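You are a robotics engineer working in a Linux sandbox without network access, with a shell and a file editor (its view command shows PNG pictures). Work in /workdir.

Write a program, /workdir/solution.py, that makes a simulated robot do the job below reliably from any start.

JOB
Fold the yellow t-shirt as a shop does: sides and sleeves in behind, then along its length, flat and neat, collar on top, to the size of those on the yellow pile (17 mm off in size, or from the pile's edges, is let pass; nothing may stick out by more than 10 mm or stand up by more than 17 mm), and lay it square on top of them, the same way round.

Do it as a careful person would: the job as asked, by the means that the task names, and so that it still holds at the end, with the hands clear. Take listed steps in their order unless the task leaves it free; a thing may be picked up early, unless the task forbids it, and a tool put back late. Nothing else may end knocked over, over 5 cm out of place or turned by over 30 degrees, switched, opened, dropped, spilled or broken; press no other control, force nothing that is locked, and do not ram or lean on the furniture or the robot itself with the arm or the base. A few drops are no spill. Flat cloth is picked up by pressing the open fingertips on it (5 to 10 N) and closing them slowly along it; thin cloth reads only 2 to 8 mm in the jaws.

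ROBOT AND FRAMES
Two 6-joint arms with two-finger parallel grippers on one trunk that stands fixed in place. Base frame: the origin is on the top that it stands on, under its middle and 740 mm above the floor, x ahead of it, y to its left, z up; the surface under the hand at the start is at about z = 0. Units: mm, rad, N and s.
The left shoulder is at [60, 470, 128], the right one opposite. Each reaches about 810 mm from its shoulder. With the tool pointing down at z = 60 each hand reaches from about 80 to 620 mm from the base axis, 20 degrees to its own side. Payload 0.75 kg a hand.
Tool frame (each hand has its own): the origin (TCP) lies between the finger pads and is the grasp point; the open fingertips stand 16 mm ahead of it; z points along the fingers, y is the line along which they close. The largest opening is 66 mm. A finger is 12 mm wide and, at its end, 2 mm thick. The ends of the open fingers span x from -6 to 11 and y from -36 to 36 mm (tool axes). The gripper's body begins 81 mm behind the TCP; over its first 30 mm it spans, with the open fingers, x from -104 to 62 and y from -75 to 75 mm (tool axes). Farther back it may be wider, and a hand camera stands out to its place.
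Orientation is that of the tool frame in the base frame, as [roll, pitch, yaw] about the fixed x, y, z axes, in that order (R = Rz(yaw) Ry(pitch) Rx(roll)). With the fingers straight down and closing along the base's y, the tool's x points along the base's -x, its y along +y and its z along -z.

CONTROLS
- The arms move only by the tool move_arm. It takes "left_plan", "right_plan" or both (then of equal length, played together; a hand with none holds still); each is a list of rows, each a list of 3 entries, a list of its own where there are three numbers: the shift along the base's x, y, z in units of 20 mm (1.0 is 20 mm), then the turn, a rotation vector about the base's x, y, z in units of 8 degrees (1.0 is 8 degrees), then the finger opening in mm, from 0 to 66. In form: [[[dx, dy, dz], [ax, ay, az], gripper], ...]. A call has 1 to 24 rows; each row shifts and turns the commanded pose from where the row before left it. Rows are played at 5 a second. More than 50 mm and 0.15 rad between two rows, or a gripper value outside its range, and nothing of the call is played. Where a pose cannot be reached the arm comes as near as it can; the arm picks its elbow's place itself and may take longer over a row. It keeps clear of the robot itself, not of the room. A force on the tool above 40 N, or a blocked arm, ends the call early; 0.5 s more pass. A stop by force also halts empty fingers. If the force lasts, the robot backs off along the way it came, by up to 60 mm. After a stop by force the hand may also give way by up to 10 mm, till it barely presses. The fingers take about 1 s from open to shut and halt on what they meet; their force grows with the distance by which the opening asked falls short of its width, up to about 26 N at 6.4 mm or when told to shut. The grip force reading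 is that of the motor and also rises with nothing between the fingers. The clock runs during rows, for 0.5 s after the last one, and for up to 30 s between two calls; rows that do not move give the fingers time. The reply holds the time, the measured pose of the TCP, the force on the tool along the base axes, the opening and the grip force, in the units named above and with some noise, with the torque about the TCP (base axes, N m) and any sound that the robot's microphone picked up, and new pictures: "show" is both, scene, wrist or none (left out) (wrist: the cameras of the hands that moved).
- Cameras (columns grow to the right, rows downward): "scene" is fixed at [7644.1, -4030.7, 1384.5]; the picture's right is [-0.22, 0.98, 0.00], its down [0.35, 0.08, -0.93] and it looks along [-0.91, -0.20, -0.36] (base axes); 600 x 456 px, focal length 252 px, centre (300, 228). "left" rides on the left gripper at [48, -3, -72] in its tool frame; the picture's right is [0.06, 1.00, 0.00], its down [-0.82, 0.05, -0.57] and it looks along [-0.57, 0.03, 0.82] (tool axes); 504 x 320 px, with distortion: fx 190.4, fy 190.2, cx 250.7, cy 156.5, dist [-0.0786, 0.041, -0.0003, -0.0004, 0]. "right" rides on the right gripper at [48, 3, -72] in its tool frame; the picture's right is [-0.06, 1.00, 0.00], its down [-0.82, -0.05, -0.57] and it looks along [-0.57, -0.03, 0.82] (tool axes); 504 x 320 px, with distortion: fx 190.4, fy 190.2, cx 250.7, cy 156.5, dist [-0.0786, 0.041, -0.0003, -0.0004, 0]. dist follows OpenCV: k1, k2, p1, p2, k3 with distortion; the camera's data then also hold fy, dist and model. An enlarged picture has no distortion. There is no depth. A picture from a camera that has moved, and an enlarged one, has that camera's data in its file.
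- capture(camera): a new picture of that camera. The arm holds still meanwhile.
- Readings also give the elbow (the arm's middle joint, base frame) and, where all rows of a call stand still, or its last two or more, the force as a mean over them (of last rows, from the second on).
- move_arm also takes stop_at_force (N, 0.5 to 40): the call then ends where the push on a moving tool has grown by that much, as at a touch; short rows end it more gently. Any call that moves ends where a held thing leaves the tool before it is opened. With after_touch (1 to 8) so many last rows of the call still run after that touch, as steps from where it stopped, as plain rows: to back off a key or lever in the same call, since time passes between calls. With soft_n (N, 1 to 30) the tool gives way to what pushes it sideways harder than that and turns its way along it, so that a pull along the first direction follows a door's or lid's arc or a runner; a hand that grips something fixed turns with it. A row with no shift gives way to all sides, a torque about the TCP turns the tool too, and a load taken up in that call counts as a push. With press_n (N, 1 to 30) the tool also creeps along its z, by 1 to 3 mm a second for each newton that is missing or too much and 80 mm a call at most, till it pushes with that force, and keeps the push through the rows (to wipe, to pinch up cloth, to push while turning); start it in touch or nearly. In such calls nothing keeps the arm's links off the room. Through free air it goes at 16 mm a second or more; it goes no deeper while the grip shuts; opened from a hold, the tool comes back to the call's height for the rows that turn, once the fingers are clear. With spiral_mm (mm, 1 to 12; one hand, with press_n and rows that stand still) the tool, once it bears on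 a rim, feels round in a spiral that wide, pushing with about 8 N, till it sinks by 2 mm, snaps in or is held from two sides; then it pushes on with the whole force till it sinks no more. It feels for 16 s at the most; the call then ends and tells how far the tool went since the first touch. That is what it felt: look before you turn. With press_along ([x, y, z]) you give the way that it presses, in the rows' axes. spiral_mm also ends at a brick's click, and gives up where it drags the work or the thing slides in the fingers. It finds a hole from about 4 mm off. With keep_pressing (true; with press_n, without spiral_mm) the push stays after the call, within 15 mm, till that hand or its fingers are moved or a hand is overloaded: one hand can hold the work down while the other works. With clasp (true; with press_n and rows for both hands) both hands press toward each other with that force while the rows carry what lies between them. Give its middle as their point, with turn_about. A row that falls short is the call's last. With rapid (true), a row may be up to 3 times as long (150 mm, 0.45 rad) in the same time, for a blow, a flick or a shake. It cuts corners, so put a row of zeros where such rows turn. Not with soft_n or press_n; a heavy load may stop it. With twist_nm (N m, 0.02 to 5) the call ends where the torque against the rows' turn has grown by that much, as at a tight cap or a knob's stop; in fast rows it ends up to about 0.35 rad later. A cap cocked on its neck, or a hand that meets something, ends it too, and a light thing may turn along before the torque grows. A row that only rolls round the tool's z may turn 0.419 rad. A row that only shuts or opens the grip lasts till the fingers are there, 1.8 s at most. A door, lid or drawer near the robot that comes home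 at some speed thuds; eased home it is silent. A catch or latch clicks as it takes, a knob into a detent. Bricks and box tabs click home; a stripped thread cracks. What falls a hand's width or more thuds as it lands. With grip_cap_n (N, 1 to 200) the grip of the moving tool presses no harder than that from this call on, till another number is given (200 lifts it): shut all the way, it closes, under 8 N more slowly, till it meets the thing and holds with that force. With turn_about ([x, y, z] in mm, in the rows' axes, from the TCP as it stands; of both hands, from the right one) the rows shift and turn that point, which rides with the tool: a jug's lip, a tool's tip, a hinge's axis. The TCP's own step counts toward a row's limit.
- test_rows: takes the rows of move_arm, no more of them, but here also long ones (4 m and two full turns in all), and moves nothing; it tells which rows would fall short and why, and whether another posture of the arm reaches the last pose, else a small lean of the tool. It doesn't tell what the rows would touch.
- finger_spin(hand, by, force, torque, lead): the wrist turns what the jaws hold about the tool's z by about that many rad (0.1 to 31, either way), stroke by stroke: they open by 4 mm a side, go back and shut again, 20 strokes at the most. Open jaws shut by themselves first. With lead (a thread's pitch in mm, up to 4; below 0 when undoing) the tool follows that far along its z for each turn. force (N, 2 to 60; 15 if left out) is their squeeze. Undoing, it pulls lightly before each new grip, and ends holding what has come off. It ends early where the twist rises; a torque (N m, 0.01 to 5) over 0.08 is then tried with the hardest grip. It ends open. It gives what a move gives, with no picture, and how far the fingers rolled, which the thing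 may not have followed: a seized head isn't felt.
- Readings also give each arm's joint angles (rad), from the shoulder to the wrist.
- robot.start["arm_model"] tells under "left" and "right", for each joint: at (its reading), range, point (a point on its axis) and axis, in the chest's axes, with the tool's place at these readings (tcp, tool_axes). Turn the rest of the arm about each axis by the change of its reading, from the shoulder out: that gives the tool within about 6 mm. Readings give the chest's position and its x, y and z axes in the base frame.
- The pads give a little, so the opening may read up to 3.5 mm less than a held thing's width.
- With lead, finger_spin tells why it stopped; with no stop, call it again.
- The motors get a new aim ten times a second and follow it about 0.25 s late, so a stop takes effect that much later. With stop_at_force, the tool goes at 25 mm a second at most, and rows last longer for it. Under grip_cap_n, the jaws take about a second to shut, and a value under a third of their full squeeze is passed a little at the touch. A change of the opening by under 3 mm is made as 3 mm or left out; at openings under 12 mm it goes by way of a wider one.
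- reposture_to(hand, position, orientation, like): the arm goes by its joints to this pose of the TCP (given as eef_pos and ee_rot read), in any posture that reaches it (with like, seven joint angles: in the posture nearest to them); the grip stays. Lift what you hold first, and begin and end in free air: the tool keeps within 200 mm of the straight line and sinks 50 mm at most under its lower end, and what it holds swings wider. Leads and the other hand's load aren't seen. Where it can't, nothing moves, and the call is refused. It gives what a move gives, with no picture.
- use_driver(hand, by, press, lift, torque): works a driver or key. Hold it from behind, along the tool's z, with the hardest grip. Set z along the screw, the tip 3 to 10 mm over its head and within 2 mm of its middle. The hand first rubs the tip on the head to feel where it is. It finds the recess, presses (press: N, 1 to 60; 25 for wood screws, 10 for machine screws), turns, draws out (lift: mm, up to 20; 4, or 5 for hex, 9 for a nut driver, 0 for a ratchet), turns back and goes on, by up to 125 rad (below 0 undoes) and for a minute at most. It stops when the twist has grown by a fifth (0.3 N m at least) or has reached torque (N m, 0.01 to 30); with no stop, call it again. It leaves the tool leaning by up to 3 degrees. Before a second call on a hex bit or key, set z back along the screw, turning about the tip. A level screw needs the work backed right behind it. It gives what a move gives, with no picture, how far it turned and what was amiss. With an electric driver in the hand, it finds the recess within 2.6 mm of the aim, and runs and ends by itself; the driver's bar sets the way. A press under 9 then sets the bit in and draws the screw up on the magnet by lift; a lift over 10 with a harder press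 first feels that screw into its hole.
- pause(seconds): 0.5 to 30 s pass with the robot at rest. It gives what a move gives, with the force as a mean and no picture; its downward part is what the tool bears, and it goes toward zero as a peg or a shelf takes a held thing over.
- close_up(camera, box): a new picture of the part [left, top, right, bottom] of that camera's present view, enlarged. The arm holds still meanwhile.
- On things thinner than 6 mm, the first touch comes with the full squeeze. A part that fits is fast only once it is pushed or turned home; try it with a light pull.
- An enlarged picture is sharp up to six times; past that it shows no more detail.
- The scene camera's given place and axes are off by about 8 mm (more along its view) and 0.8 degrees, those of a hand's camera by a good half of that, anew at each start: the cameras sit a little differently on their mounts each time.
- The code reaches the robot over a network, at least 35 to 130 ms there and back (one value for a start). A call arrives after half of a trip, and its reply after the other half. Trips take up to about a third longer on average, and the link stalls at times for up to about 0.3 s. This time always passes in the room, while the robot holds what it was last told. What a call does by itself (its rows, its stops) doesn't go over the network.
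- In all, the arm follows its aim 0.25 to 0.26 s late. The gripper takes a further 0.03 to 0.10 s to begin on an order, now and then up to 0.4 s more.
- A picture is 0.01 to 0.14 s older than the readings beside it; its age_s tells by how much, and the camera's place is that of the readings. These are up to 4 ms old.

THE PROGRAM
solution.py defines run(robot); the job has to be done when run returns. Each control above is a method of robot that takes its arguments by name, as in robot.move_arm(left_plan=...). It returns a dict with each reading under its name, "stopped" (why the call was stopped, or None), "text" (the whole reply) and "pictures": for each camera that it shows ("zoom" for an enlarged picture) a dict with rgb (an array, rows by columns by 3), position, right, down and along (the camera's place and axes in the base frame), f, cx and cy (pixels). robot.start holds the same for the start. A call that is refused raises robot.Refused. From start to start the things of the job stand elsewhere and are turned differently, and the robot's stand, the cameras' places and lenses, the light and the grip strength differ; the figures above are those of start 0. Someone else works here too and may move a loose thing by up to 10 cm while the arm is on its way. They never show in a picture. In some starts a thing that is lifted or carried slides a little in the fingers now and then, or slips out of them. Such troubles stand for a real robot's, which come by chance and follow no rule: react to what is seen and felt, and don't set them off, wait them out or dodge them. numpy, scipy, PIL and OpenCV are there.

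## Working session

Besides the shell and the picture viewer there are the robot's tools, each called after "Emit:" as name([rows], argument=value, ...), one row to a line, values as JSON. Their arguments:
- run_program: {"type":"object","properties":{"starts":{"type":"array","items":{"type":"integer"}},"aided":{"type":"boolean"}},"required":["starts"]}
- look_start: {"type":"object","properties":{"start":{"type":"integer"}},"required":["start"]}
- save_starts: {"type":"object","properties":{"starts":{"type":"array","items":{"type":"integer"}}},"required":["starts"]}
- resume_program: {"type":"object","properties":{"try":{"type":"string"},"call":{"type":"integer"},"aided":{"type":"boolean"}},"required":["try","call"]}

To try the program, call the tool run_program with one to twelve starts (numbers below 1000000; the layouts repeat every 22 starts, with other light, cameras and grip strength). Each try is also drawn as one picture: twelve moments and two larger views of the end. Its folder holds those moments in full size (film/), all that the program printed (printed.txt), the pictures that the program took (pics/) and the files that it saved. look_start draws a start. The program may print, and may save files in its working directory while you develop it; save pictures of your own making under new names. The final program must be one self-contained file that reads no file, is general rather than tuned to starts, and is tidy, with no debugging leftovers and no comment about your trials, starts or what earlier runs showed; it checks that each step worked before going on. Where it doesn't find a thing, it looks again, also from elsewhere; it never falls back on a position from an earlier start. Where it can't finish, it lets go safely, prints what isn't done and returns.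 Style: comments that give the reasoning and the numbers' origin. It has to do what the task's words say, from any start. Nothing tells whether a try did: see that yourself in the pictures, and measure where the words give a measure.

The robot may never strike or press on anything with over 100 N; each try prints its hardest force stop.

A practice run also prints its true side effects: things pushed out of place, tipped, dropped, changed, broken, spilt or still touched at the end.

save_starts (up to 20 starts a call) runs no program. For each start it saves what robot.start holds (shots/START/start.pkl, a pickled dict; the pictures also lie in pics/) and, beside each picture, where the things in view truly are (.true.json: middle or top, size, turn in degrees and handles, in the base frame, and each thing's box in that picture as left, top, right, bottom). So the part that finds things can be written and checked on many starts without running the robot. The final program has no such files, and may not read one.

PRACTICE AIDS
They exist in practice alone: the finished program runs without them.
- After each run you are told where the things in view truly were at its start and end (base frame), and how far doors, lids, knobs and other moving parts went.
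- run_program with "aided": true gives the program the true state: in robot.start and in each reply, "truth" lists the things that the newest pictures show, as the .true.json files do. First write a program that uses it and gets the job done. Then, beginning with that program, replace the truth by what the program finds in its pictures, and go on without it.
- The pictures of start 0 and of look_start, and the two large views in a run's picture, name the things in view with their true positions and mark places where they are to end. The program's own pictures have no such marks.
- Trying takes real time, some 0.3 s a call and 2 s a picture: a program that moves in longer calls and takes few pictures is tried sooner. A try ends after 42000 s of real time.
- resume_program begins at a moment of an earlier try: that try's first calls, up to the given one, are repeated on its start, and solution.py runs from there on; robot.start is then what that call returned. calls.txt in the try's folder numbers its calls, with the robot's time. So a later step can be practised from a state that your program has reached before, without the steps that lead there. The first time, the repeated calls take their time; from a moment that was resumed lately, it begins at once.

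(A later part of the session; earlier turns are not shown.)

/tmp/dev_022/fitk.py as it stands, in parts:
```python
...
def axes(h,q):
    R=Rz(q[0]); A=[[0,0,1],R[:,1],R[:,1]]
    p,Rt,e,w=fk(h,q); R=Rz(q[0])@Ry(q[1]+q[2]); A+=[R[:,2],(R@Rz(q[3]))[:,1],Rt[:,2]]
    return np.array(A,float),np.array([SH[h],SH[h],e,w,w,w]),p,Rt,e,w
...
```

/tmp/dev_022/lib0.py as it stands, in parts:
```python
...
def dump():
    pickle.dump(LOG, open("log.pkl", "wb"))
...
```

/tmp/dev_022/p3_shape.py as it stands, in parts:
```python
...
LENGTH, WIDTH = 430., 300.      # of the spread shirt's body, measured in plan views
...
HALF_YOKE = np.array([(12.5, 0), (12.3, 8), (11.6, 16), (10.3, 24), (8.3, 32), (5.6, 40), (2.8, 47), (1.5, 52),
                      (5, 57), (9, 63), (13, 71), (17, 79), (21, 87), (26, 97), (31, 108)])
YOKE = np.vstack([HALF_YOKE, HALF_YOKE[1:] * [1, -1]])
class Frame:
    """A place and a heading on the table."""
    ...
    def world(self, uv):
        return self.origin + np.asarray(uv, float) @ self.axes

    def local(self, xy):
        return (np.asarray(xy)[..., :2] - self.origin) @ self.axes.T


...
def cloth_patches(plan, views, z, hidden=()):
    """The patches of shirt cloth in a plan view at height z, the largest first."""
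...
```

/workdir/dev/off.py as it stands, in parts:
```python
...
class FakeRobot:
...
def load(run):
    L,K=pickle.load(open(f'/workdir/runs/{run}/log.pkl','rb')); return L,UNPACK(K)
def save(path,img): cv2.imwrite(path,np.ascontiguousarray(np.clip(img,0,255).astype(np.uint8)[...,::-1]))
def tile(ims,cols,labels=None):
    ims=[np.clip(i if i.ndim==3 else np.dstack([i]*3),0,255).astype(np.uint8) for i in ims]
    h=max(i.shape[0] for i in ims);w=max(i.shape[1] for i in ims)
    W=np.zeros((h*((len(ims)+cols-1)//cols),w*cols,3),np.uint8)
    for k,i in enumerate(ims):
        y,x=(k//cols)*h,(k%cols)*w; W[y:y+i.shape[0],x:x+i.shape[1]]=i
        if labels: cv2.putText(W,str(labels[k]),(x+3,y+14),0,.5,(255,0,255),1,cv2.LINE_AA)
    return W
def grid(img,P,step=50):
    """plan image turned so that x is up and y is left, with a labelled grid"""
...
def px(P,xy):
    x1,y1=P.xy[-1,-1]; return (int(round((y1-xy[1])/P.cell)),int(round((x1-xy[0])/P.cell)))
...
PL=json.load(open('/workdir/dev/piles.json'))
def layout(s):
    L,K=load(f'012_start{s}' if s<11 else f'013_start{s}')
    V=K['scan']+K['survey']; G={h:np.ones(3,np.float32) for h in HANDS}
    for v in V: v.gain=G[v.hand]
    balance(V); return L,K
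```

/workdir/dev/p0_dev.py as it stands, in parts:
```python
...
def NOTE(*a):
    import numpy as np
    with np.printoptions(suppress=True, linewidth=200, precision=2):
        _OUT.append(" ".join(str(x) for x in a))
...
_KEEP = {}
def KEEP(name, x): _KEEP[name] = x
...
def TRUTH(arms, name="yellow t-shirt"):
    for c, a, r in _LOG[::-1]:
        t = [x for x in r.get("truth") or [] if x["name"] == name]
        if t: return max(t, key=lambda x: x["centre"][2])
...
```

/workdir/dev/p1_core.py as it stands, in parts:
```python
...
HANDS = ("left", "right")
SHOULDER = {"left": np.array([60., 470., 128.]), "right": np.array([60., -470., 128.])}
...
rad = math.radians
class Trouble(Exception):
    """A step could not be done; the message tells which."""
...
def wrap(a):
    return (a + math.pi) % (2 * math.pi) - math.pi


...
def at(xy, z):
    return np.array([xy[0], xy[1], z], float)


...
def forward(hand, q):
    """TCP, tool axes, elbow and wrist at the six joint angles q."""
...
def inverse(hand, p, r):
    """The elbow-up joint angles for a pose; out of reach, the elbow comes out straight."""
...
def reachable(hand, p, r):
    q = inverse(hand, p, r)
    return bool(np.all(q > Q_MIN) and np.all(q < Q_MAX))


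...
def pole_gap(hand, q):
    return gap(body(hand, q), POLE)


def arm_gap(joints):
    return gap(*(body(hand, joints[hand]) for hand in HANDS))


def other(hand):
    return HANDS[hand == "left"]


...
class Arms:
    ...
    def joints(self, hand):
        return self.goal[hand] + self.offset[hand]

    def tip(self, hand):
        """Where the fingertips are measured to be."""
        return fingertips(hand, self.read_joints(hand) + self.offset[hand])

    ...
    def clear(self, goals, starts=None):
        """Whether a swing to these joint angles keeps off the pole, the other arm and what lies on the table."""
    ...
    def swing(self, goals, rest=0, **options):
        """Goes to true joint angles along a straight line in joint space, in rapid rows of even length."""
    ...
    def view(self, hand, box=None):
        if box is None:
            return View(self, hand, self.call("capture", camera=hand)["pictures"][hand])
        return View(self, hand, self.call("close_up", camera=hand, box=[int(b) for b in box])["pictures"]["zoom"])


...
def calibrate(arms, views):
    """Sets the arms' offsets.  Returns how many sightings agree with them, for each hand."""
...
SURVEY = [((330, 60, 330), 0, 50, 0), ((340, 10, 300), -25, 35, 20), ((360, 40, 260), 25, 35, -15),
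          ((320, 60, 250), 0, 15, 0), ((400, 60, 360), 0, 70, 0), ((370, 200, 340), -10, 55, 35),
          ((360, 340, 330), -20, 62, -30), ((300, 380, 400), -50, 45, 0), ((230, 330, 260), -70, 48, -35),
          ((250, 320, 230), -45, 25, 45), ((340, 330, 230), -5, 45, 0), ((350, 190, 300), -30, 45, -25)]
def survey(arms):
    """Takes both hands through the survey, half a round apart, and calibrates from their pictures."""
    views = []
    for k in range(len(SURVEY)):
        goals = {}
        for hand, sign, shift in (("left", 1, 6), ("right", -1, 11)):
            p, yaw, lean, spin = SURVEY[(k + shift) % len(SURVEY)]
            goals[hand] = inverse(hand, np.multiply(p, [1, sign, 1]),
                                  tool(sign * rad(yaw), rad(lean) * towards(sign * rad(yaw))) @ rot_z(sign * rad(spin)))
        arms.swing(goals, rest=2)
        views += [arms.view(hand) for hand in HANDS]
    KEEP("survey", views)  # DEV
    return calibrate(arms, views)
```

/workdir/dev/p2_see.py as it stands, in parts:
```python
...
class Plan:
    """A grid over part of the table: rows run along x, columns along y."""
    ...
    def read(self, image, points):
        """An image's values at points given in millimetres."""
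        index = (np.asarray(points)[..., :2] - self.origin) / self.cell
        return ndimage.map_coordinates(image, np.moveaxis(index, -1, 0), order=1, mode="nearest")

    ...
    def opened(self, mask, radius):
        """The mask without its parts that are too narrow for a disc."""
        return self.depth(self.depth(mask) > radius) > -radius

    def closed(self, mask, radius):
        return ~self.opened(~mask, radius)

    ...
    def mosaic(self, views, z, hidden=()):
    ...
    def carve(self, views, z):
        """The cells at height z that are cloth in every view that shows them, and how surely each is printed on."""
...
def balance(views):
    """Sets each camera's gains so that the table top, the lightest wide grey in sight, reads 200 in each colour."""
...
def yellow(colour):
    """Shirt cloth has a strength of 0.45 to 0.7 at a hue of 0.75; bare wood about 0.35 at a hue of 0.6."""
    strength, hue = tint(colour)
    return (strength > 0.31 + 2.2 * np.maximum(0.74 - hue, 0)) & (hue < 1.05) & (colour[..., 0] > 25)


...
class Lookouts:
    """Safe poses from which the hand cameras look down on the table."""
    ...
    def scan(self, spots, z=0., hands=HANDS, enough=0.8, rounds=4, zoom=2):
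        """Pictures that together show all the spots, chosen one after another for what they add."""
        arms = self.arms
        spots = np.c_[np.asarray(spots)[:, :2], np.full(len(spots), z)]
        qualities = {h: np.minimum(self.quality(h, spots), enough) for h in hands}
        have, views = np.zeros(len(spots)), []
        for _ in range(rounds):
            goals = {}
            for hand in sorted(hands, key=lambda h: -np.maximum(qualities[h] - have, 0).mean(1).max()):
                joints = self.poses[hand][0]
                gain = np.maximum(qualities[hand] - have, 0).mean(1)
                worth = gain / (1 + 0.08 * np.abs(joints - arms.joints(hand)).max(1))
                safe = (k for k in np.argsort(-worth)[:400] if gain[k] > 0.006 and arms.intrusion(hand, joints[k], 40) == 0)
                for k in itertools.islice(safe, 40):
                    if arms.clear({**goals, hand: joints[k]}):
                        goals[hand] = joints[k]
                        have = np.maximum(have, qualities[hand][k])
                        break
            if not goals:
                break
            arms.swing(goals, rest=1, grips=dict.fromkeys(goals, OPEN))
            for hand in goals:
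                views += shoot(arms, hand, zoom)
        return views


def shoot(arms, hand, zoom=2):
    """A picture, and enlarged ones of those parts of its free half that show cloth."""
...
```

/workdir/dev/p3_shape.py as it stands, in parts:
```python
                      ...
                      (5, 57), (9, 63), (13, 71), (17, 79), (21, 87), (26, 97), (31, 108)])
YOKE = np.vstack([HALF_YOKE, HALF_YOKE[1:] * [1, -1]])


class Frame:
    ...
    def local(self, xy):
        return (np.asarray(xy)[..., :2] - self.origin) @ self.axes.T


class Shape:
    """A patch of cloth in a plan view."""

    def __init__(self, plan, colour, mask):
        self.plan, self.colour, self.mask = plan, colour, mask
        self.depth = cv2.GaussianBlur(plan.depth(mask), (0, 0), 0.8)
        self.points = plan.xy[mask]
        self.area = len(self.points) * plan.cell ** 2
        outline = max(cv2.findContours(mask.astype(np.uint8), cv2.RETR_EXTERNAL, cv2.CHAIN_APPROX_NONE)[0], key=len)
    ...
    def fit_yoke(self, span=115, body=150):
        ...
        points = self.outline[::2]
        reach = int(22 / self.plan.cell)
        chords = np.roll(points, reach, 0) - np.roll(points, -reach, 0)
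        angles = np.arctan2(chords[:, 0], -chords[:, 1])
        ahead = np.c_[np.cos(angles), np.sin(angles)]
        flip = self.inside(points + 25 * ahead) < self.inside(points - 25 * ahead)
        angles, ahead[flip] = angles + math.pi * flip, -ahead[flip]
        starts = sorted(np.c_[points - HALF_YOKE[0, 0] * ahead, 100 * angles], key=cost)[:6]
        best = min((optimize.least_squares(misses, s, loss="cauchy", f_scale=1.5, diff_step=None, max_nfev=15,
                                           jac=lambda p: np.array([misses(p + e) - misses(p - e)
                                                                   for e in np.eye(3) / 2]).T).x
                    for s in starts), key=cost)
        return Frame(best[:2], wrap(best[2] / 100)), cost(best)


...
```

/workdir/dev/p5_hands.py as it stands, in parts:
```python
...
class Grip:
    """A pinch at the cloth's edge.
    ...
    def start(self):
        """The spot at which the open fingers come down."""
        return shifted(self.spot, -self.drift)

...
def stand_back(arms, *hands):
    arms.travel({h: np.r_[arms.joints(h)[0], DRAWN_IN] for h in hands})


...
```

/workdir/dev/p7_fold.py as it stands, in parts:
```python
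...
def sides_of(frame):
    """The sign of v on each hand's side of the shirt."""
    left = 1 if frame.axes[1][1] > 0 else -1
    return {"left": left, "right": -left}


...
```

```bash
cd /workdir/dev; python3 - <<'E'
s=open('p3_shape.py').read()
a=s.index('        best = min((optimize.least_squares'); b=s.index('        return Frame(best[:2]')
s=s[:a]+"        best = min((fit(misses, start) for start in starts), key=cost)\n"+s[b:]
s=s.replace('''class Shape:''','''def fit(misses, start):
    """The figures, all in about millimetres, that make the misses least; a few wide ones count for little."""
    steps = np.eye(len(start)) / 2
    return optimize.least_squares(misses, start, lambda x: np.array([misses(x + e) - misses(x - e) for e in steps]).T,
                                  loss="cauchy", f_scale=1.5, max_nfev=20).x


class Shape:''')
s=s.replace('''        return (np.asarray(xy)[..., :2] - self.origin) @ self.axes.T
''','''        return (np.asarray(xy)[..., :2] - self.origin) @ self.axes.T

    def area(self, u, v, count=(11, 9)):
        """A grid of points over the rectangle with these ranges."""
        return self.world(list(itertools.product(np.linspace(*u, count[0]), np.linspace(*v, count[1]))))
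''')
s=s.replace('''YOKE = np.vstack([HALF_YOKE, HALF_YOKE[1:] * [1, -1]])
''','''YOKE = np.vstack([HALF_YOKE, HALF_YOKE[1:] * [1, -1]])
HALF_SHIRT = np.array([(2, 52), (25, 100), (48, 150), (95, 222), (170, 185), (255, 150), (345, 150), (LENGTH, 150)])
''')
open('p3_shape.py','w').write(s)
s=open('p1_core.py').read()
s=s.replace('''    KEEP("survey", views)  # DEV
    return calibrate(arms, views)''','''    return views''').replace('''half a round apart, and calibrates from their pictures."""''','''half a round apart, and returns their pictures."""''')
open('p1_core.py','w').write(s)
E
cat > p4_table.py <<'E'


# ---------------------------------------------------------------------------
# The table and the pile.
# ---------------------------------------------------------------------------
PACKET = np.array([229., 189.])     # length and width of a shirt on the pile, with its rounded edges
LAYER = 20.7                        # its thickness


class Pile(Frame):
    """The middle of the pile's top shirt, sought near a point; the heading points to its collar."""

    def __init__(self, views, near, within, top):
        self.top = top
        rough, window = Plan(near, within + 150, 4.), Plan((0, 0), 180, 4.)
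        solid, ink = (layer.astype(np.float32) for layer in rough.carve(views, top - 8))
        best = -math.inf
        for angle in np.radians(np.arange(0, 360, 6)):
            # A rectangle of cloth with none round it, and with the whole print on it, towards the fold.
            u, v = np.moveaxis(Frame((0, 0), angle).local(window.xy), -1, 0)
            beyond = np.maximum(np.abs(u) - PACKET[0] / 2, np.abs(v) - PACKET[1] / 2)
            face, ring = beyond < -10, (beyond > 5) & (beyond < 30)
            chest = face & (u > -85) & (u < 25)
            score = (cv2.filter2D(solid, -1, face / face.sum() - 0.6 * ring / ring.sum())
                     + cv2.filter2D(ink, -1, (2. * chest - face) / chest.sum()))
            score[np.linalg.norm(rough.xy - near, axis=2) > within] = -1
            if score.max() > best:
                best, pose = score.max(), np.r_[rough.xy[np.unravel_index(score.argmax(), score.shape)], 100 * angle]

        fine = Plan(pose[:2], 175, 1.5)
        solid, ink = fine.carve(views, top - 8)
        depth = cv2.GaussianBlur(fine.depth(solid), (0, 0), 0.8)
        steps = np.linspace(-.8, .8, 9)
        sides = np.array([(s, side) for s in steps for side in (-1, 1)] + [(-1, s) for s in steps])
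        collar = YOKE[np.abs(YOKE[:, 1]) < 75]

        def misses(guess):
            half = guess[3:] / 2
            outline = Frame(guess[:2], guess[2] / 100).world(np.vstack([sides * half, (half[0], 0) - collar]))
            return np.r_[fine.read(depth, outline), (guess[3:] - PACKET + 10) / 3]

        found = fit(misses, np.r_[pose, PACKET - 10])
        super().__init__(found[:2], wrap(found[2] / 100))
        self.sure = best > 1.05 and np.minimum(np.abs(misses(found)), 8).mean() < 3.5
        NOTE("pile", found[:2], round(math.degrees(self.angle), 1), found[3:], "score", round(best, 2), "miss", np.minimum(np.abs(misses(found)), 8).mean().round(1), top)  # DEV

    def beyond(self, points):
        """How far points lie outside the pile."""
        return np.linalg.norm(np.maximum(np.abs(self.local(points)) - PACKET / 2, 0), axis=-1)

    def spots(self, margin=0., count=(7, 7)):
        half = PACKET / 2 + margin
        return self.area((-half[0], half[0]), (-half[1], half[1]), count)

    def block(self):
        """The corners of a box that holds the pile, whose shirts lie a few millimetres askew."""
        return np.array([at(corner, z) for corner in self.spots(9, (2, 2)) for z in (0, self.top + 3)])

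    def measure_top(self, views):
        """The height of a whole number of shirts at which the views agree best on where the print is."""
        plan = Plan(self.origin, 130, 2.)

        def agreement(z):
            inks = [plan.carve([view], z)[1] for view in views]
            return sum((a * b).sum() / math.sqrt((a * a).sum() * (b * b).sum() + 1) for a, b in itertools.combinations(inks, 2))

        NOTE("tops", [round(agreement(z), 2) for z in LAYER * np.arange(1, 7)])  # DEV
        return max(LAYER * np.arange(1, 7), key=lambda z: agreement(z) - 1e-4 * abs(z - self.top))


class Table:
    """What the robot knows of its table: the bare top, the things on it and the pile."""

    def __init__(self, arms, views):
        self.arms, self.lookouts, self.plan = arms, Lookouts(arms), Plan((0, 0), 850, 5.)
        arms.skyline = lambda points: np.clip(2 * (np.abs(points[:, 0]) - 420), 70, 280)    # till more is known
        self.near = Frame((0, 0), 0).area((-120, 340), (-330, 330))
        views = views + self.lookouts.scan(self.near, enough=0.6, zoom=1)
        balance(views)
        self.pile = Pile(views[2 * len(SURVEY):], (60, 0), 420, 3 * LAYER)
        self.find_pile(measure=True)
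        for _ in range(3):
            frontier = self.chart(views)
            if len(frontier) < 600:
                break
            views += self.lookouts.scan(frontier[::len(frontier) // 150], enough=0.45, rounds=2, zoom=1)
        KEEP("chart", views)  # DEV
        arms.skyline = self.skyline

    def chart(self, views):
        """Finds the table's outline and the things on it.  Returns the unseen places where it may go on."""
        plan = self.plan
        colour, seen = plan.mosaic(views, 0, [self.pile.block()])
        radius = np.linalg.norm(plan.xy, axis=2)
        grey = plan.opened(seen & (np.ptp(colour, axis=2) < 0.2 * colour.max(2)) & (colour.min(2) > 135), 9)
        labels = ndimage.label(grey)[0]
        sizes = np.bincount(labels[radius < 420], minlength=2)
        bare = grey & np.isin(labels, np.flatnonzero(sizes > 0.15 * sizes[1:].max()))
        if not bare.any():
            raise Trouble("the table is not to be seen")
        hull = cv2.convexHull(np.argwhere(bare)[:, ::-1].astype(np.int32))
        self.margin = plan.depth(cv2.fillConvexPoly(np.zeros(plan.shape, np.uint8), hull, 1) > 0)
        # What else lies on the table stays there, but for the shirts: they are the only large yellow things.
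        labels = ndimage.label(plan.closed(yellow(colour) & seen & (self.margin > 0), 12))[0]
        cloth = (labels > 0) & (np.bincount(labels.ravel()) * plan.cell ** 2 > 15000)[labels]
        cloth |= self.pile.beyond(plan.xy) < 20
        self.things = plan.depth(plan.opened(seen & ~bare & (self.margin > 10) & (plan.depth(cloth) < -35), 18))
        self.dev = colour  # DEV
        return plan.xy[~seen & (plan.depth(bare) > -120) & (radius > 200) & (radius < 650)]

    def skyline(self, points):
        """Heights to keep above.  Things on the table are low; off it, the first hand's breadth is seen to be clear."""
        off = np.clip(2 * (-self.plan.read(self.margin, points) - 70), 6, 280)
        low = np.where(self.plan.read(self.things, points) > -10, 80, (self.pile.beyond(points) < 12) * (self.pile.top + 8))
        return np.maximum(off * (np.linalg.norm(points[:, :2], axis=1) > 450), np.maximum(low, 6))

    def look(self, spots, z, **options):
        arms = self.arms
        if min(arms.tip(h)[2] for h in HANDS) < 260 and arm_gap({h: arms.joints(h) for h in HANDS}) < 120:
            stand_back(arms, *HANDS)
        return self.lookouts.scan(spots, z, **options)

    def find_pile(self, measure=False):
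        """Looks at the pile from straight above, and again, then all round, if it isn't where it was."""
        arms = self.arms
        for attempt in range(5):
            last = self.pile
            hand = min(HANDS, key=lambda h: np.linalg.norm(last.origin - SHOULDER[h][:2]))
            stand_back(arms, other(hand))
            views = self.look(last.spots(20), last.top, hands=[hand], rounds=1, enough=1)
            p, r = forward(hand, arms.joints(hand))[:2]
            for place in (p + 70 * r[:, 1], p - 70 * r[:, 1])[:2 * measure]:
                q = inverse(hand, place, r)
                if reachable(hand, place, r) and pole_gap(hand, q) > 25 and arms.clear({hand: q}):
                    arms.swing({hand: q}, rest=1)
                    views += shoot(arms, hand)
            _KEEP.setdefault("piles", []).append(views)  # DEV
            top = last.measure_top([view for view in views if view.dist.any()]) if measure else last.top
            self.pile = Pile(views, last.origin, 130, top)
            if self.pile.sure and np.linalg.norm(self.pile.origin - last.origin) < 35:
                return
            if not self.pile.sure and attempt:
                self.pile = Pile(self.look(self.near, top, enough=0.7, zoom=1), last.origin, 420 if measure else 150, top)
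        raise Trouble("the yellow pile is not to be found")

    def find_shirt(self, spots, z):
        """The shirt as it lies now.  Where it reaches beyond the spots, or isn't among them, the look is widened."""
        views = []
        for _ in range(4):
            views += self.look(spots, z, rounds=3)
            plan = Plan((spots.max(0) + spots.min(0)) / 2, np.ptp(spots, axis=0) / 2 + 130, 1.5)
            patches = cloth_patches(plan, views, z, [self.pile.block()])
            if not patches or patches[0].area < 15000:
                spots = self.plan.xy[::12, ::12][self.margin[::12, ::12] > 0]
                continue
            shirt = patches[0]
            SEEN(self.arms, views, shirt, z)  # DEV
            if np.linalg.norm(shirt.outline[::10, None] - spots, axis=2).min(1).max() < 75:
                return shirt
            spots = shirt.points[::len(shirt.points) // 150]
        raise Trouble("the shirt is not to be found")

    def work_place(self):
        """The frame in which the shirt is best spread: clear of all else, and within both hands' reach."""
        def both(points):
            return np.vstack([points, np.multiply(points, [1, -1])])

        def excess(values, scale):
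            return ((np.maximum(values, 0) / scale) ** 2).sum(-1)

        origins = np.stack(np.mgrid[-400:401:10, -300:301:10], -1).reshape(-1, 1, 2)
        options = []
        for turn in np.radians(np.arange(-72, 73, 4)):
            frame = Frame((0, 0), self.pile.angle + turn)
            # The cloth's outline, where the hands first lay it down, and where the collar ends when it is folded.
            points = origins + frame.world(both([*HALF_SHIRT, (12, 0), (5, 160), (465, 90)]))
            cost = (turn / rad(45)) ** 2 + excess(65 - self.pile.beyond(points), 20)
            cost += excess(45 + self.plan.read(self.things, points), 20) + excess(15 - self.plan.read(self.margin, points), 20)
            cost += excess(145 - np.linalg.norm(points, axis=-1), 25)
            # An upright hand reaches 585 mm from its shoulder, and each 10 degrees of lean add 35 mm.
            for hand, sign in sides_of(frame).items():
                tasks = origins + frame.world(np.multiply([(40, 76), (415, 135), (425, 70)], [1, sign]))
                cost += excess(np.linalg.norm(tasks - SHOULDER[hand][:2], axis=-1) - (540, 580, 620), 28)
                cost += excess(230 - np.linalg.norm(points - SHOULDER[hand][:2], axis=-1), 40)
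            options.append((cost.min(), Frame(origins[cost.argmin(), 0], wrap(frame.angle))))
        NOTE("work place", *[(round(c, 1), f.origin, round(math.degrees(f.angle))) for c, f in [min(options, key=lambda option: option[0])]])  # DEV
        return min(options, key=lambda option: option[0])[1]
E
cat >> p0_dev.py <<'E'
_STAGE = ["start"]
def STAGE(name): _STAGE[0] = name; NOTE("=====", name, "call", len(_LOG))
def SEEN(arms, views, shape, z):
    t = TRUTH(arms)
    _KEEP.setdefault("seen", []).append(dict(stage=_STAGE[0], call=len(_LOG), views=list(views), z=z, T=t, outline=shape.outline[::3]))
    NOTE("seen", len(_KEEP["seen"]) - 1, _STAGE[0], "area", round(shape.area), "centre", shape.centre, *(["open", t["lies_open"], "top", t["top_z"], t["own_corners"], t["neck"]] if t else []))
E
cat > t30.py <<'E'
from off import *
import time, off
ims=[];lab=[]
for s in range(22):
    L,K=layout(s); t=time.time()
    q=PL[str(s)]; p=Pile.__new__(Pile); Frame.__init__(p,q[:2],rad(q[2])); p.top=62
    T=Table.__new__(Table); T.plan=Plan((0,0),850,5.); T.pile=p
    fr=T.chart(K['scan'][:7]+K['survey']+(K['scan'][7:] if s==17 else [])); t1=time.time(); F=T.work_place()
    print(s,len(fr),'%.1f %.1fs'%(t1-t,time.time()-t1),off._OUT[-1],'turn',round(math.degrees(wrap(p.angle-F.angle))))
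    pickle.dump((T.margin,T.things,F.origin,F.angle),open(f'/tmp/table{s}.pkl','wb'))
    P=T.plan; m=T.dev.copy(); m[np.abs(T.margin)<4]=(255,0,0); m[np.abs(T.things)<4]=(0,0,255); im=grid(m,P,2000)
    h=np.vstack([(12,0),HALF_SHIRT]); cv2.polylines(im,[np.array([px(P,x) for x in F.world(np.vstack([h,h[::-1]*[1,-1]]))])],True,(0,130,0),1)
    ims.append(im[20:220,45:295] if s!=17 else im[120:320,45:295]);lab.append(s)
save('/tmp/a.png',tile(ims,6,lab))
E
python3 t30.py
```

```text
0 2902 0.4 0.6s work place (np.float64(16.1), array([130., 200.]), -21) turn 52
1 2378 0.4 0.6s work place (np.float64(8.3), array([150., 180.]), -19) turn 0
2 2253 0.4 0.6s work place (np.float64(19.4), array([-310.,   30.]), -16) turn 24
3 1984 0.4 0.6s work place (np.float64(11.1), array([150., 220.]), -24) turn 16
4 2399 0.4 0.6s work place (np.float64(18.5), array([-210.,  -40.]), 23) turn 0
5 2955 0.4 0.6s work place (np.float64(10.5), array([150., 220.]), -26) turn -8
6 3044 0.4 0.7s work place (np.float64(11.9), array([150., 220.]), -25) turn 12
7 2166 0.4 0.7s work place (np.float64(15.7), array([160., 230.]), -25) turn 16
8 2495 0.4 0.7s work place (np.float64(10.8), array([150., 210.]), -24) turn -12
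9 1843 0.4 0.6s work place (np.float64(8.4), array([130., 150.]), -15) turn 8
10 3507 0.4 0.7s work place (np.float64(16.6), array([130., 200.]), -26) turn 20
11 2400 0.4 0.6s work place (np.float64(3.7), array([130., 120.]), -12) turn 0
12 1545 0.4 0.6s work place (np.float64(9.5), array([130., 170.]), -16) turn 24
13 2147 0.4 0.6s work place (np.float64(5.8), array([150., 160.]), -16) turn -12
14 1734 0.4 0.6s work place (np.float64(11.7), array([150., 210.]), -22) turn 40
15 2091 0.4 0.6s work place (np.float64(22.5), array([-160.,  110.]), -4) turn 28
16 2021 0.4 0.6s work place (np.float64(25.2), array([  70., -100.]), -1) turn -12
17 2101 0.4 0.6s work place (np.float64(14.2), array([ 130., -150.]), 154) turn 36
18 2666 0.4 0.6s work place (np.float64(12.1), array([120., 140.]), -11) turn 40
19 1913 0.4 0.6s work place (np.float64(5.4), array([150., 160.]), -17) turn 20
20 2198 0.4 0.6s work place (np.float64(29.3), array([150., 240.]), -25) turn -8
21 1573 0.4 0.6s work place (np.float64(25.9), array([80., 90.]), -2) turn 16
```

View /tmp/a.png

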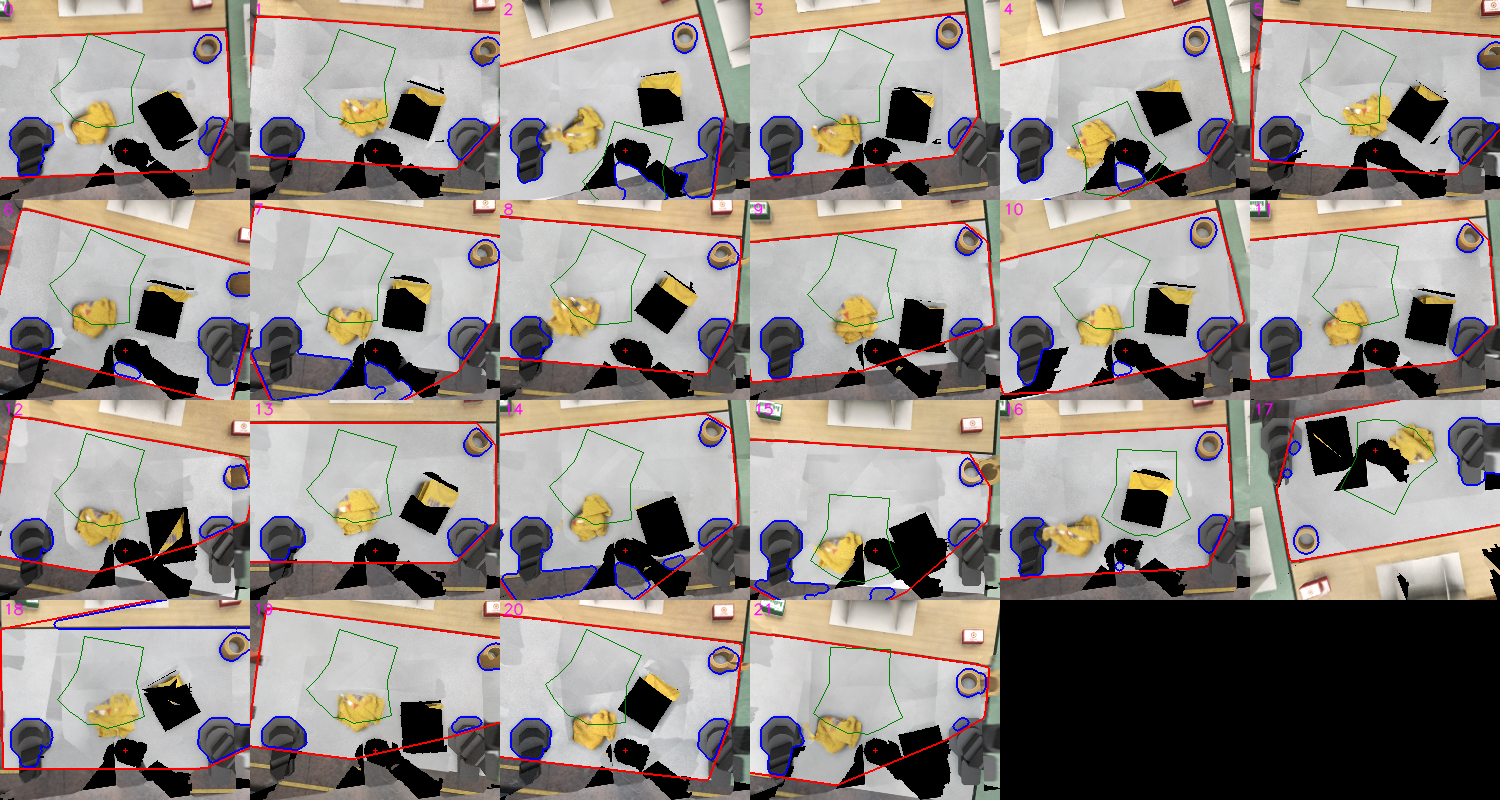

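```bash
cd /workdir/dev; python3 - <<'E'
s=open('p4_table.py').read()
s=s.replace("for corner in self.spots(9, (2, 2)) for z","for corner in self.spots(9, (4, 4)) for z").replace("The corners of a box that holds","Points round a box that holds").replace("at(corner, z) for corner","at(point, z) for point")
s=s.replace("(colour.min(2) > 135), 9)","(colour.min(2) > 140), 9)")
s=s.replace("np.argwhere(bare)[:, ::-1]","np.argwhere(plan.opened(bare & (np.abs(plan.xy[..., 1]) < 560), 45))[:, ::-1]")
s=s.replace("        if not bare.any():","        if plan.depth(bare).max() < 80:")
s=s.replace("(radius > 200) & (radius < 650)]","(radius > 250) & (radius < 650)\n                       & (self.pile.beyond(plan.xy) > 60)]")
a=s.index("            # The cloth's outline, where"); b=s.index("            # An upright hand")
s=s[:a]+'''            cloth, pinched, collar = (origins + frame.world(both(points)) for points in (
                [*HALF_SHIRT, *itertools.product((100, 200, 300, 420), (55,))], [(15, 76), (5, 160)], [(490, 60)]))
            cost = (turn / rad(45)) ** 2 + excess(58 - self.pile.beyond(cloth), 17)
            cost += excess(45 + self.plan.read(self.things, cloth), 20) + excess(20 - self.plan.read(self.margin, cloth), 14)
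            cost += excess(-35 - self.plan.read(self.margin, collar), 14)
            cost += excess(100 - np.linalg.norm(cloth, axis=-1), 10) + excess(145 - np.linalg.norm(pinched, axis=-1), 12)
'''+s[b:]
s=s.replace("np.linalg.norm(points - SHOULDER[hand][:2], axis=-1), 40)","np.linalg.norm(cloth - SHOULDER[hand][:2], axis=-1), 25)")
open('p4_table.py','w').write(s)
E
python3 t30.py | cut -c1-120 | sed 's/np.float64//; s/array//; s/work place//' | paste - - 
```

```text
0 695 0.4 0.6s  ((20.4), ([140., 250.]), -33) turn 64	1 653 0.4 0.6s  ((11.2), ([170., 180.]), -19) turn 0
2 401 0.3 0.6s  ((40.9), ([120., 260.]), -32) turn 40	3 168 0.3 0.6s  ((14.6), ([160., 230.]), -28) turn 20
4 495 0.3 0.6s  ((37.5), ([130., 250.]), -33) turn 56	5 996 0.3 0.6s  ((13.4), ([160., 230.]), -26) turn -8
6 1257 0.3 0.6s  ((13.1), ([160., 230.]), -25) turn 12	7 494 0.3 0.6s  ((15.2), ([160., 240.]), -25) turn 16
8 700 0.3 0.6s  ((12.8), ([160., 220.]), -24) turn -12	9 68 0.3 0.6s  ((11.9), ([130., 110.]), -7) turn 0
10 1710 0.4 0.7s  ((22.4), ([140., 250.]), -34) turn 28	11 365 0.4 0.7s  ((4.0), ([140.,  90.]), -8) turn -4
12 39 0.4 0.7s  ((11.1), ([130.,  90.]), -4) turn 12	13 576 0.4 0.7s  ((8.8), ([160., 140.]), -12) turn -16
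14 43 0.4 0.7s  ((14.3), ([160., 230.]), -26) turn 44	15 404 0.4 0.6s  ((29.0), ([-160.,  110.]), 4) turn 20
16 431 0.4 0.6s  ((41.5), ([130., 270.]), -25) turn 12	17 330 0.4 0.7s  ((18.4), ([  70., -170.]), 154) turn 36
18 607 0.4 0.7s  ((13.0), ([150., 160.]), -15) turn 44	19 88 0.3 0.6s  ((9.3), ([160., 140.]), -13) turn 16
20 628 0.4 0.7s  ((29.7), ([160., 240.]), -25) turn -8	21 442 0.3 0.6s  ((27.9), ([70., 20.]), 6) turn 8
```

View /tmp/a.png

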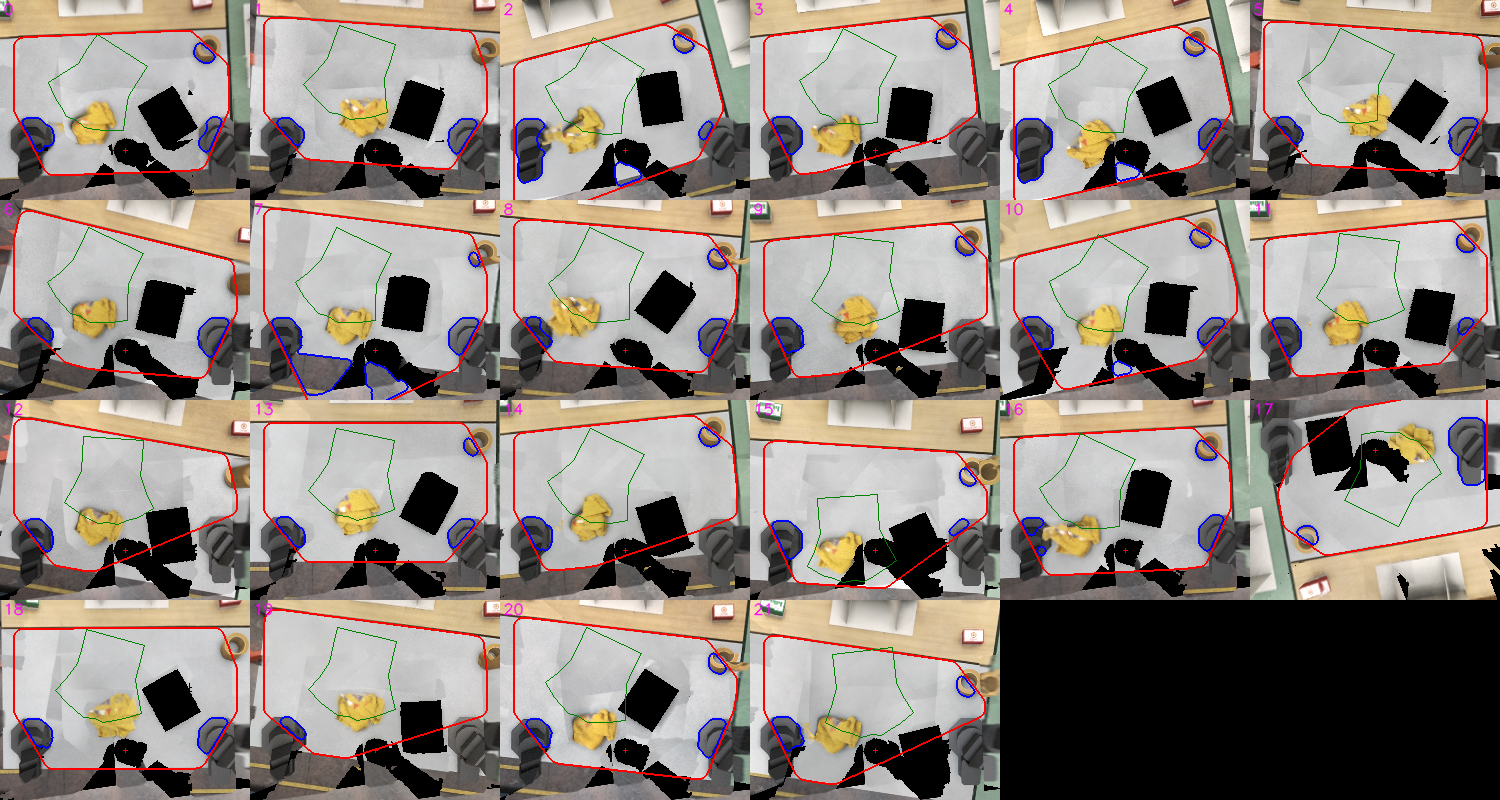

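```bash
cd /workdir/dev; python3 - <<'E'
s=open('p4_table.py').read()
s=s.replace("            cost += excess(100 - np.linalg.norm(cloth, axis=-1), 10) + excess(145 - np.linalg.norm(pinched, axis=-1), 12)\n",
"            cost += excess(145 - np.linalg.norm(pinched, axis=-1), 12)\n            cost += excess(80 + frame.local(-origins)[..., 0] - 0.3 * np.abs(frame.local(origins)[..., 1]), 3)    # ahead of the pole\n")
open('p4_table.py','w').write(s)
E
cat >> off.py <<'E'
def fake_table(s):
    q=PL[str(s)]; p=Pile.__new__(Pile); Frame.__init__(p,q[:2],rad(q[2])); p.top=62
    T=Table.__new__(Table); T.plan=Plan((0,0),850,5.); T.pile=p
    T.margin,T.things=pickle.load(open(f'/tmp/table{s}.pkl','rb'))[:2]
    T.arms=Arms(FakeRobot(pickle.load(open(f'/workdir/shots/{s}/start.pkl','rb')))); T.arms.skyline=T.skyline
    return T
E
cat > t32.py <<'E'
from off import *
import off
def d(g): return '%4.1f/%2d'%(min(g.cost,99),math.degrees(np.linalg.norm(g.spot[4:])))
for s in range(22):
    T=fake_table(s); F=T.work_place(); A=T.arms; S=sides_of(F); o=f'{s:2d} {F.origin} {math.degrees(F.angle):4.0f} pile {T.pile.beyond(F.world(np.vstack([HALF_SHIRT,HALF_SHIRT*[1,-1]]))).min():3.0f} edge {T.plan.read(T.margin,F.world([(430,150),(430,-150)])).min():3.0f}'
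    o+=' sh '+' '.join(d(Grip(A,h,F.world((15,76*g)),F.axes[0],23)) for h,g in S.items())
    o+=' side '+' '.join(d(Grip(A,h,F.world((430,92*g)),-g*F.axes[1],24,slack=rad(20),dip=rad(15))) for h,g in S.items())
    for n,u,v in (('hem',415,150),('mid',230,150),('slv',95,222)):
        o+=f' {n} '+' '.join(d(min((Grip(A,h,F.world((u,v*g)),-g*F.axes[1],19) for h in HANDS),key=lambda x:x.cost)) for g in S.values())
    print(o)
E
python3 t32.py
```

```text
 0 [130. 100.]   -5 pile   0 edge   6 sh  0.1/ 6  0.0/ 6 side  0.1/14  0.8/25 hem  0.1/ 6  0.4/11 mid  0.1/ 6  0.4/ 6 slv  0.2/11  0.8/11
 1 [170. 180.]  -19 pile  43 edge  17 sh  0.5/ 6  0.0/ 6 side  0.5/25  1.0/25 hem  0.1/11  0.6/11 mid  0.0/ 6  0.2/ 6 slv  0.0/ 6  0.4/ 6
 2 [130. 250.]  -28 pile  19 edge -42 sh  1.2/20  0.6/20 side  0.5/18  0.6/14 hem  0.5/20  0.7/ 6 mid  0.0/ 6  0.2/ 6 slv  0.0/ 6  0.9/11
 3 [160. 230.]  -28 pile  56 edge   7 sh  1.0/20  0.6/20 side  0.5/18  0.6/14 hem  0.1/11  0.6/ 6 mid  0.0/ 6  0.2/ 6 slv  0.0/ 6  0.3/ 6
 4 [90. 50.]    3 pile   0 edge   5 sh  0.0/ 6  0.6/11 side  0.2/14  0.7/25 hem  0.1/ 6  0.3/11 mid  0.4/11  0.3/ 6 slv  1.0/20  1.1/11
 5 [160. 230.]  -26 pile  59 edge  10 sh  1.0/20  0.6/20 side  0.2/18  0.7/18 hem  0.1/11  0.6/ 6 mid  0.0/ 6  0.2/ 6 slv  0.0/ 6  0.3/ 6
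 6 [160. 230.]  -25 pile  55 edge  14 sh  1.0/20  0.6/20 side  0.2/18  0.7/18 hem  0.1/11  0.6/ 6 mid  0.0/ 6  0.2/ 6 slv  0.0/ 6  0.4/ 6
 7 [160. 240.]  -25 pile  42 edge  57 sh  1.0/20  0.6/20 side  0.1/18  1.1/25 hem  0.1/11  0.6/ 6 mid  0.0/ 6  0.2/ 6 slv  0.0/ 6  0.4/ 6
 8 [160. 220.]  -24 pile  52 edge  14 sh  1.0/20  0.2/11 side  0.2/18  0.7/18 hem  0.1/11  0.5/ 6 mid  0.0/ 6  0.2/ 6 slv  0.0/ 6  0.4/ 6
 9 [130. 110.]   -7 pile  23 edge   7 sh  0.1/ 6  0.0/ 6 side  0.2/18  0.8/25 hem  0.1/ 6  0.4/11 mid  0.1/ 6  0.5/ 6 slv  0.1/ 6  0.8/11
10 [150. 230.]  -34 pile  49 edge -19 sh  1.5/20  0.6/20 side  0.5/25  0.7/14 hem  0.5/20  0.7/ 6 mid  0.0/ 6  0.1/ 6 slv  0.0/ 6  1.1/11
11 [140.  90.]   -8 pile  40 edge  11 sh  0.1/ 6  0.0/ 6 side  0.2/18  0.8/25 hem  0.2/11  0.4/11 mid  0.1/ 6  0.4/ 6 slv  0.1/ 6  0.8/11
12 [130.  90.]   -4 pile  21 edge   9 sh  0.0/ 6  0.0/ 6 side  0.1/14  0.8/25 hem  0.1/ 6  0.4/11 mid  0.1/ 6  0.4/ 6 slv  0.2/11  0.8/11
13 [160. 140.]  -12 pile  43 edge  26 sh  0.2/ 6  0.0/ 6 side  0.3/18  1.4/31 hem  0.2/11  0.5/11 mid  0.1/ 6  0.4/11 slv  0.0/ 6  0.6/11
14 [160. 230.]  -26 pile  56 edge  10 sh  1.0/20  0.6/20 side  0.2/18  0.7/18 hem  0.1/11  0.6/ 6 mid  0.0/ 6  0.2/ 6 slv  0.0/ 6  0.3/ 6
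15 [80. 40.]    8 pile  23 edge -14 sh  0.0/ 6  0.6/11 side  0.2/14  0.9/25 hem  0.2/ 6  0.3/11 mid  0.4/11  0.3/ 6 slv  1.7/30  0.5/ 6
16 [130. 270.]  -25 pile  23 edge  -1 sh  1.6/30  1.1/28 side  0.0/14  1.5/24 hem  0.0/ 6  0.7/ 6 mid  0.0/ 6  0.2/ 6 slv  0.0/ 6  0.4/ 6
17 [-70.  30.] -178 pile  37 edge -32 sh  0.2/11  3.6/35 side  1.1/31  1.2/31 hem  0.6/20  0.7/20 mid  0.2/ 6  0.3/ 6 slv  0.2/ 6  0.4/11
18 [150. 160.]  -15 pile  43 edge   8 sh  0.3/11  0.0/ 6 side  0.2/18  0.9/25 hem  0.1/11  0.5/11 mid  0.0/ 6  0.4/11 slv  0.0/ 6  0.5/ 6
19 [160. 140.]  -13 pile  35 edge  53 sh  0.2/ 6  0.0/ 6 side  0.6/18  0.9/25 hem  0.2/11  0.5/11 mid  0.0/ 6  0.4/11 slv  0.0/ 6  0.6/11
20 [160. 240.]  -25 pile   0 edge  14 sh  1.0/20  0.6/20 side  0.1/18  1.1/25 hem  0.1/11  0.6/ 6 mid  0.0/ 6  0.2/ 6 slv  0.0/ 6  0.4/ 6
21 [70. 30.]    6 pile  61 edge -21 sh  0.0/ 6  3.3/11 side  0.2/14  0.7/25 hem  0.2/ 6  0.3/11 mid  0.4/11  0.3/ 6 slv  1.7/30  0.7/11
```

```bash
cd /workdir/dev; python3 - <<'E'
s=open('p4_table.py').read()
a=s.index("    def work_place(self):")
s=s[:a]+'''    def work_place(self):
        """The frame in which the shirt is best spread: clear of all else, and within both hands' reach."""
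        def excess(values, scale):
            return (np.maximum(values, 0) / scale).max(-1) ** 3

        half = np.vstack([np.linspace(a, b, 3) for a, b in zip(HALF_SHIRT, HALF_SHIRT[1:])] + [(120, 60), (300, 60)])
        origins = np.stack(np.mgrid[-400:401:10, -300:301:10], -1).reshape(-1, 1, 2)
        options = []
        for turn in np.radians(np.arange(-72, 73, 4)):
            frame = Frame((0, 0), self.pile.angle + turn)
            # The cloth itself, the nearest places for the hands, and where the collar lies after the last fold.
            cloth, pinched, collar = (origins + frame.world(np.vstack([points, np.multiply(points, [1, -1])]))
                                      for points in (half, [(15, 76), (5, 160)], [(490, 60)]))
            cost = (turn / rad(60)) ** 2 + excess(70 - self.pile.beyond(cloth), 17)
            cost += excess(50 + self.plan.read(self.things, cloth), 17)
            cost += excess(25 - self.plan.read(self.margin, cloth), 32) + excess(-20 - self.plan.read(self.margin, collar), 22)
            cost += excess(155 - np.linalg.norm(pinched, axis=-1), 20)
            cost += 1e3 * (frame.local(origins)[:, 0, 0] < 85 - 0.7 * np.abs(frame.local(origins)[:, 0, 1]))  # ahead of the pole
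            # An upright hand reaches 585 mm from its shoulder, and each 10 degrees of lean add 35 mm.
            for hand, sign in sides_of(frame).items():
                tasks = origins + frame.world(np.multiply([(40, 76), (415, 135), (425, 70)], [1, sign]))
                cost += excess(np.linalg.norm(tasks - SHOULDER[hand][:2], axis=-1) - (560, 580, 600), 48)
                cost += excess(230 - np.linalg.norm(cloth - SHOULDER[hand][:2], axis=-1), 30)
            options.append((cost.min(), Frame(origins[cost.argmin(), 0], wrap(frame.angle))))
        NOTE("work place", *[(round(c, 1), f.origin, round(math.degrees(f.angle))) for c, f in [min(options, key=lambda option: option[0])]])  # DEV
        return min(options, key=lambda option: option[0])[1]
'''
open('p4_table.py','w').write(s)
E
python3 t32.py;python3 t30.py >/dev/null
```

```text
 0 [150. 250.]  -37 pile  67 edge  -1 sh  1.7/30  0.9/20 side  0.5/25  0.8/14 hem  0.1/11  0.9/ 6 mid  0.0/ 6  0.1/ 6 slv  0.1/ 6  1.7/28
 1 [170. 230.]  -23 pile  84 edge  23 sh  1.0/20  0.5/20 side  0.2/18  1.2/25 hem  0.1/11  0.7/11 mid  0.0/ 6  0.2/ 6 slv  0.0/ 6  0.4/ 6
 2 [110. 260.]  -24 pile  45 edge -38 sh  1.0/20  0.9/20 side  0.2/18  0.8/18 hem  0.5/20  0.7/ 6 mid  0.0/ 6  0.2/ 6 slv  0.0/ 6  0.9/11
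 3 [160. 240.]  -24 pile  68 edge  -1 sh  1.0/20  0.5/20 side  0.1/18  1.1/25 hem  0.1/11  0.6/ 6 mid  0.0/ 6  0.2/ 6 slv  0.0/ 6  0.4/ 6
 4 [120. 260.]  -29 pile  62 edge -42 sh  1.6/30  0.9/20 side  0.5/18  0.7/14 hem  0.5/20  0.7/ 6 mid  0.0/ 6  0.2/ 6 slv  0.0/ 6  1.4/20
 5 [160. 240.]  -22 pile  69 edge  13 sh  1.0/20  0.5/20 side  0.1/18  1.6/31 hem  0.1/11  0.7/11 mid  0.0/ 6  0.2/ 6 slv  0.0/ 6  0.4/ 6
 6 [170. 240.]  -25 pile  67 edge   6 sh  1.0/20  0.5/20 side  0.2/18  1.1/25 hem  0.1/11  0.6/ 6 mid  0.0/ 6  0.2/ 6 slv  0.0/ 6  0.3/ 6
 7 [170. 250.]  -25 pile  53 edge  49 sh  1.5/20  0.5/20 side  0.2/18  1.2/25 hem  0.1/11  0.7/11 mid  0.0/ 6  0.2/ 6 slv  0.0/ 6  0.3/ 6
 8 [170. 240.]  -24 pile  64 edge   9 sh  1.0/20  0.5/20 side  0.2/18  1.2/24 hem  0.1/11  0.7/11 mid  0.0/ 6  0.2/ 6 slv  0.0/ 6  0.3/ 6
 9 [140. 250.]  -43 pile  69 edge  36 sh  1.7/30  0.9/20 side  0.5/25  0.9/18 hem  0.5/11  1.0/11 mid  0.0/ 6  0.1/ 6 slv  0.1/ 6 10.4/30
10 [140. 250.]  -34 pile  63 edge -13 sh  1.7/30  0.9/20 side  0.1/18  0.7/14 hem  0.1/11  0.8/ 6 mid  0.0/ 6  0.1/ 6 slv  0.0/ 6  1.3/20
11 [140. 110.]   -8 pile  59 edge   6 sh  0.1/ 6  0.0/ 6 side  0.2/18  0.8/25 hem  0.1/ 6  0.4/11 mid  0.1/ 6  0.5/ 6 slv  0.1/ 6  0.8/11
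12 [160. 240.]  -24 pile 114 edge  -1 sh  1.0/20  0.5/20 side  0.1/18  1.1/25 hem  0.1/11  0.6/ 6 mid  0.0/ 6  0.2/ 6 slv  0.0/ 6  0.4/ 6
13 [170. 230.]  -24 pile 117 edge  14 sh  1.0/20  0.5/20 side  0.5/18  1.1/25 hem  0.1/11  0.6/ 6 mid  0.0/ 6  0.2/ 6 slv  0.0/ 6  0.3/ 6
14 [160. 240.]  -22 pile  69 edge   6 sh  1.0/20  0.5/20 side  0.1/18  1.6/31 hem  0.1/11  0.7/11 mid  0.0/ 6  0.2/ 6 slv  0.0/ 6  0.4/ 6
15 [130. 250.]  -48 pile  75 edge -12 sh  1.8/30  2.0/20 side  0.5/25  0.9/18 hem  0.5/20  0.9/11 mid  0.0/ 6  0.1/ 6 slv  0.1/ 6 22.7/35
16 [150. 290.]  -25 pile  40 edge -21 sh  1.7/30  1.4/28 side  0.1/18  2.0/31 hem  0.1/11  0.9/20 mid  0.0/ 6  0.2/ 6 slv  0.1/ 6  0.4/ 6
17 [ -30. -260.]  154 pile 140 edge -33 sh  1.1/28  1.6/30 side  1.2/25  0.2/18 hem  0.6/ 6  0.5/20 mid  0.2/ 6  0.0/ 6 slv 32.2/30  0.0/ 6
18 [160. 230.]  -23 pile  88 edge  -2 sh  1.0/20  0.5/20 side  0.1/18  1.1/25 hem  0.1/11  0.5/ 6 mid  0.0/ 6  0.2/ 6 slv  0.0/ 6  0.4/ 6
19 [180. 220.]  -25 pile 113 edge  29 sh  1.0/20  0.5/11 side  0.5/24  1.1/25 hem  0.5/20  0.5/ 6 mid  0.0/ 6  0.2/ 6 slv  0.0/ 6  0.3/ 6
20 [170. 300.]  -29 pile  36 edge  13 sh  2.6/30  1.6/35 side  0.1/18  1.8/31 hem  0.1/11  0.6/20 mid  0.0/ 6  0.1/ 6 slv  0.1/ 6  0.3/ 6
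21 [120. 250.]  -46 pile 129 edge -15 sh  1.7/30  1.9/20 side  0.4/18  0.9/18 hem  0.1/11  0.9/11 mid  0.0/ 6  0.1/ 6 slv  0.1/ 6 25.3/35
```

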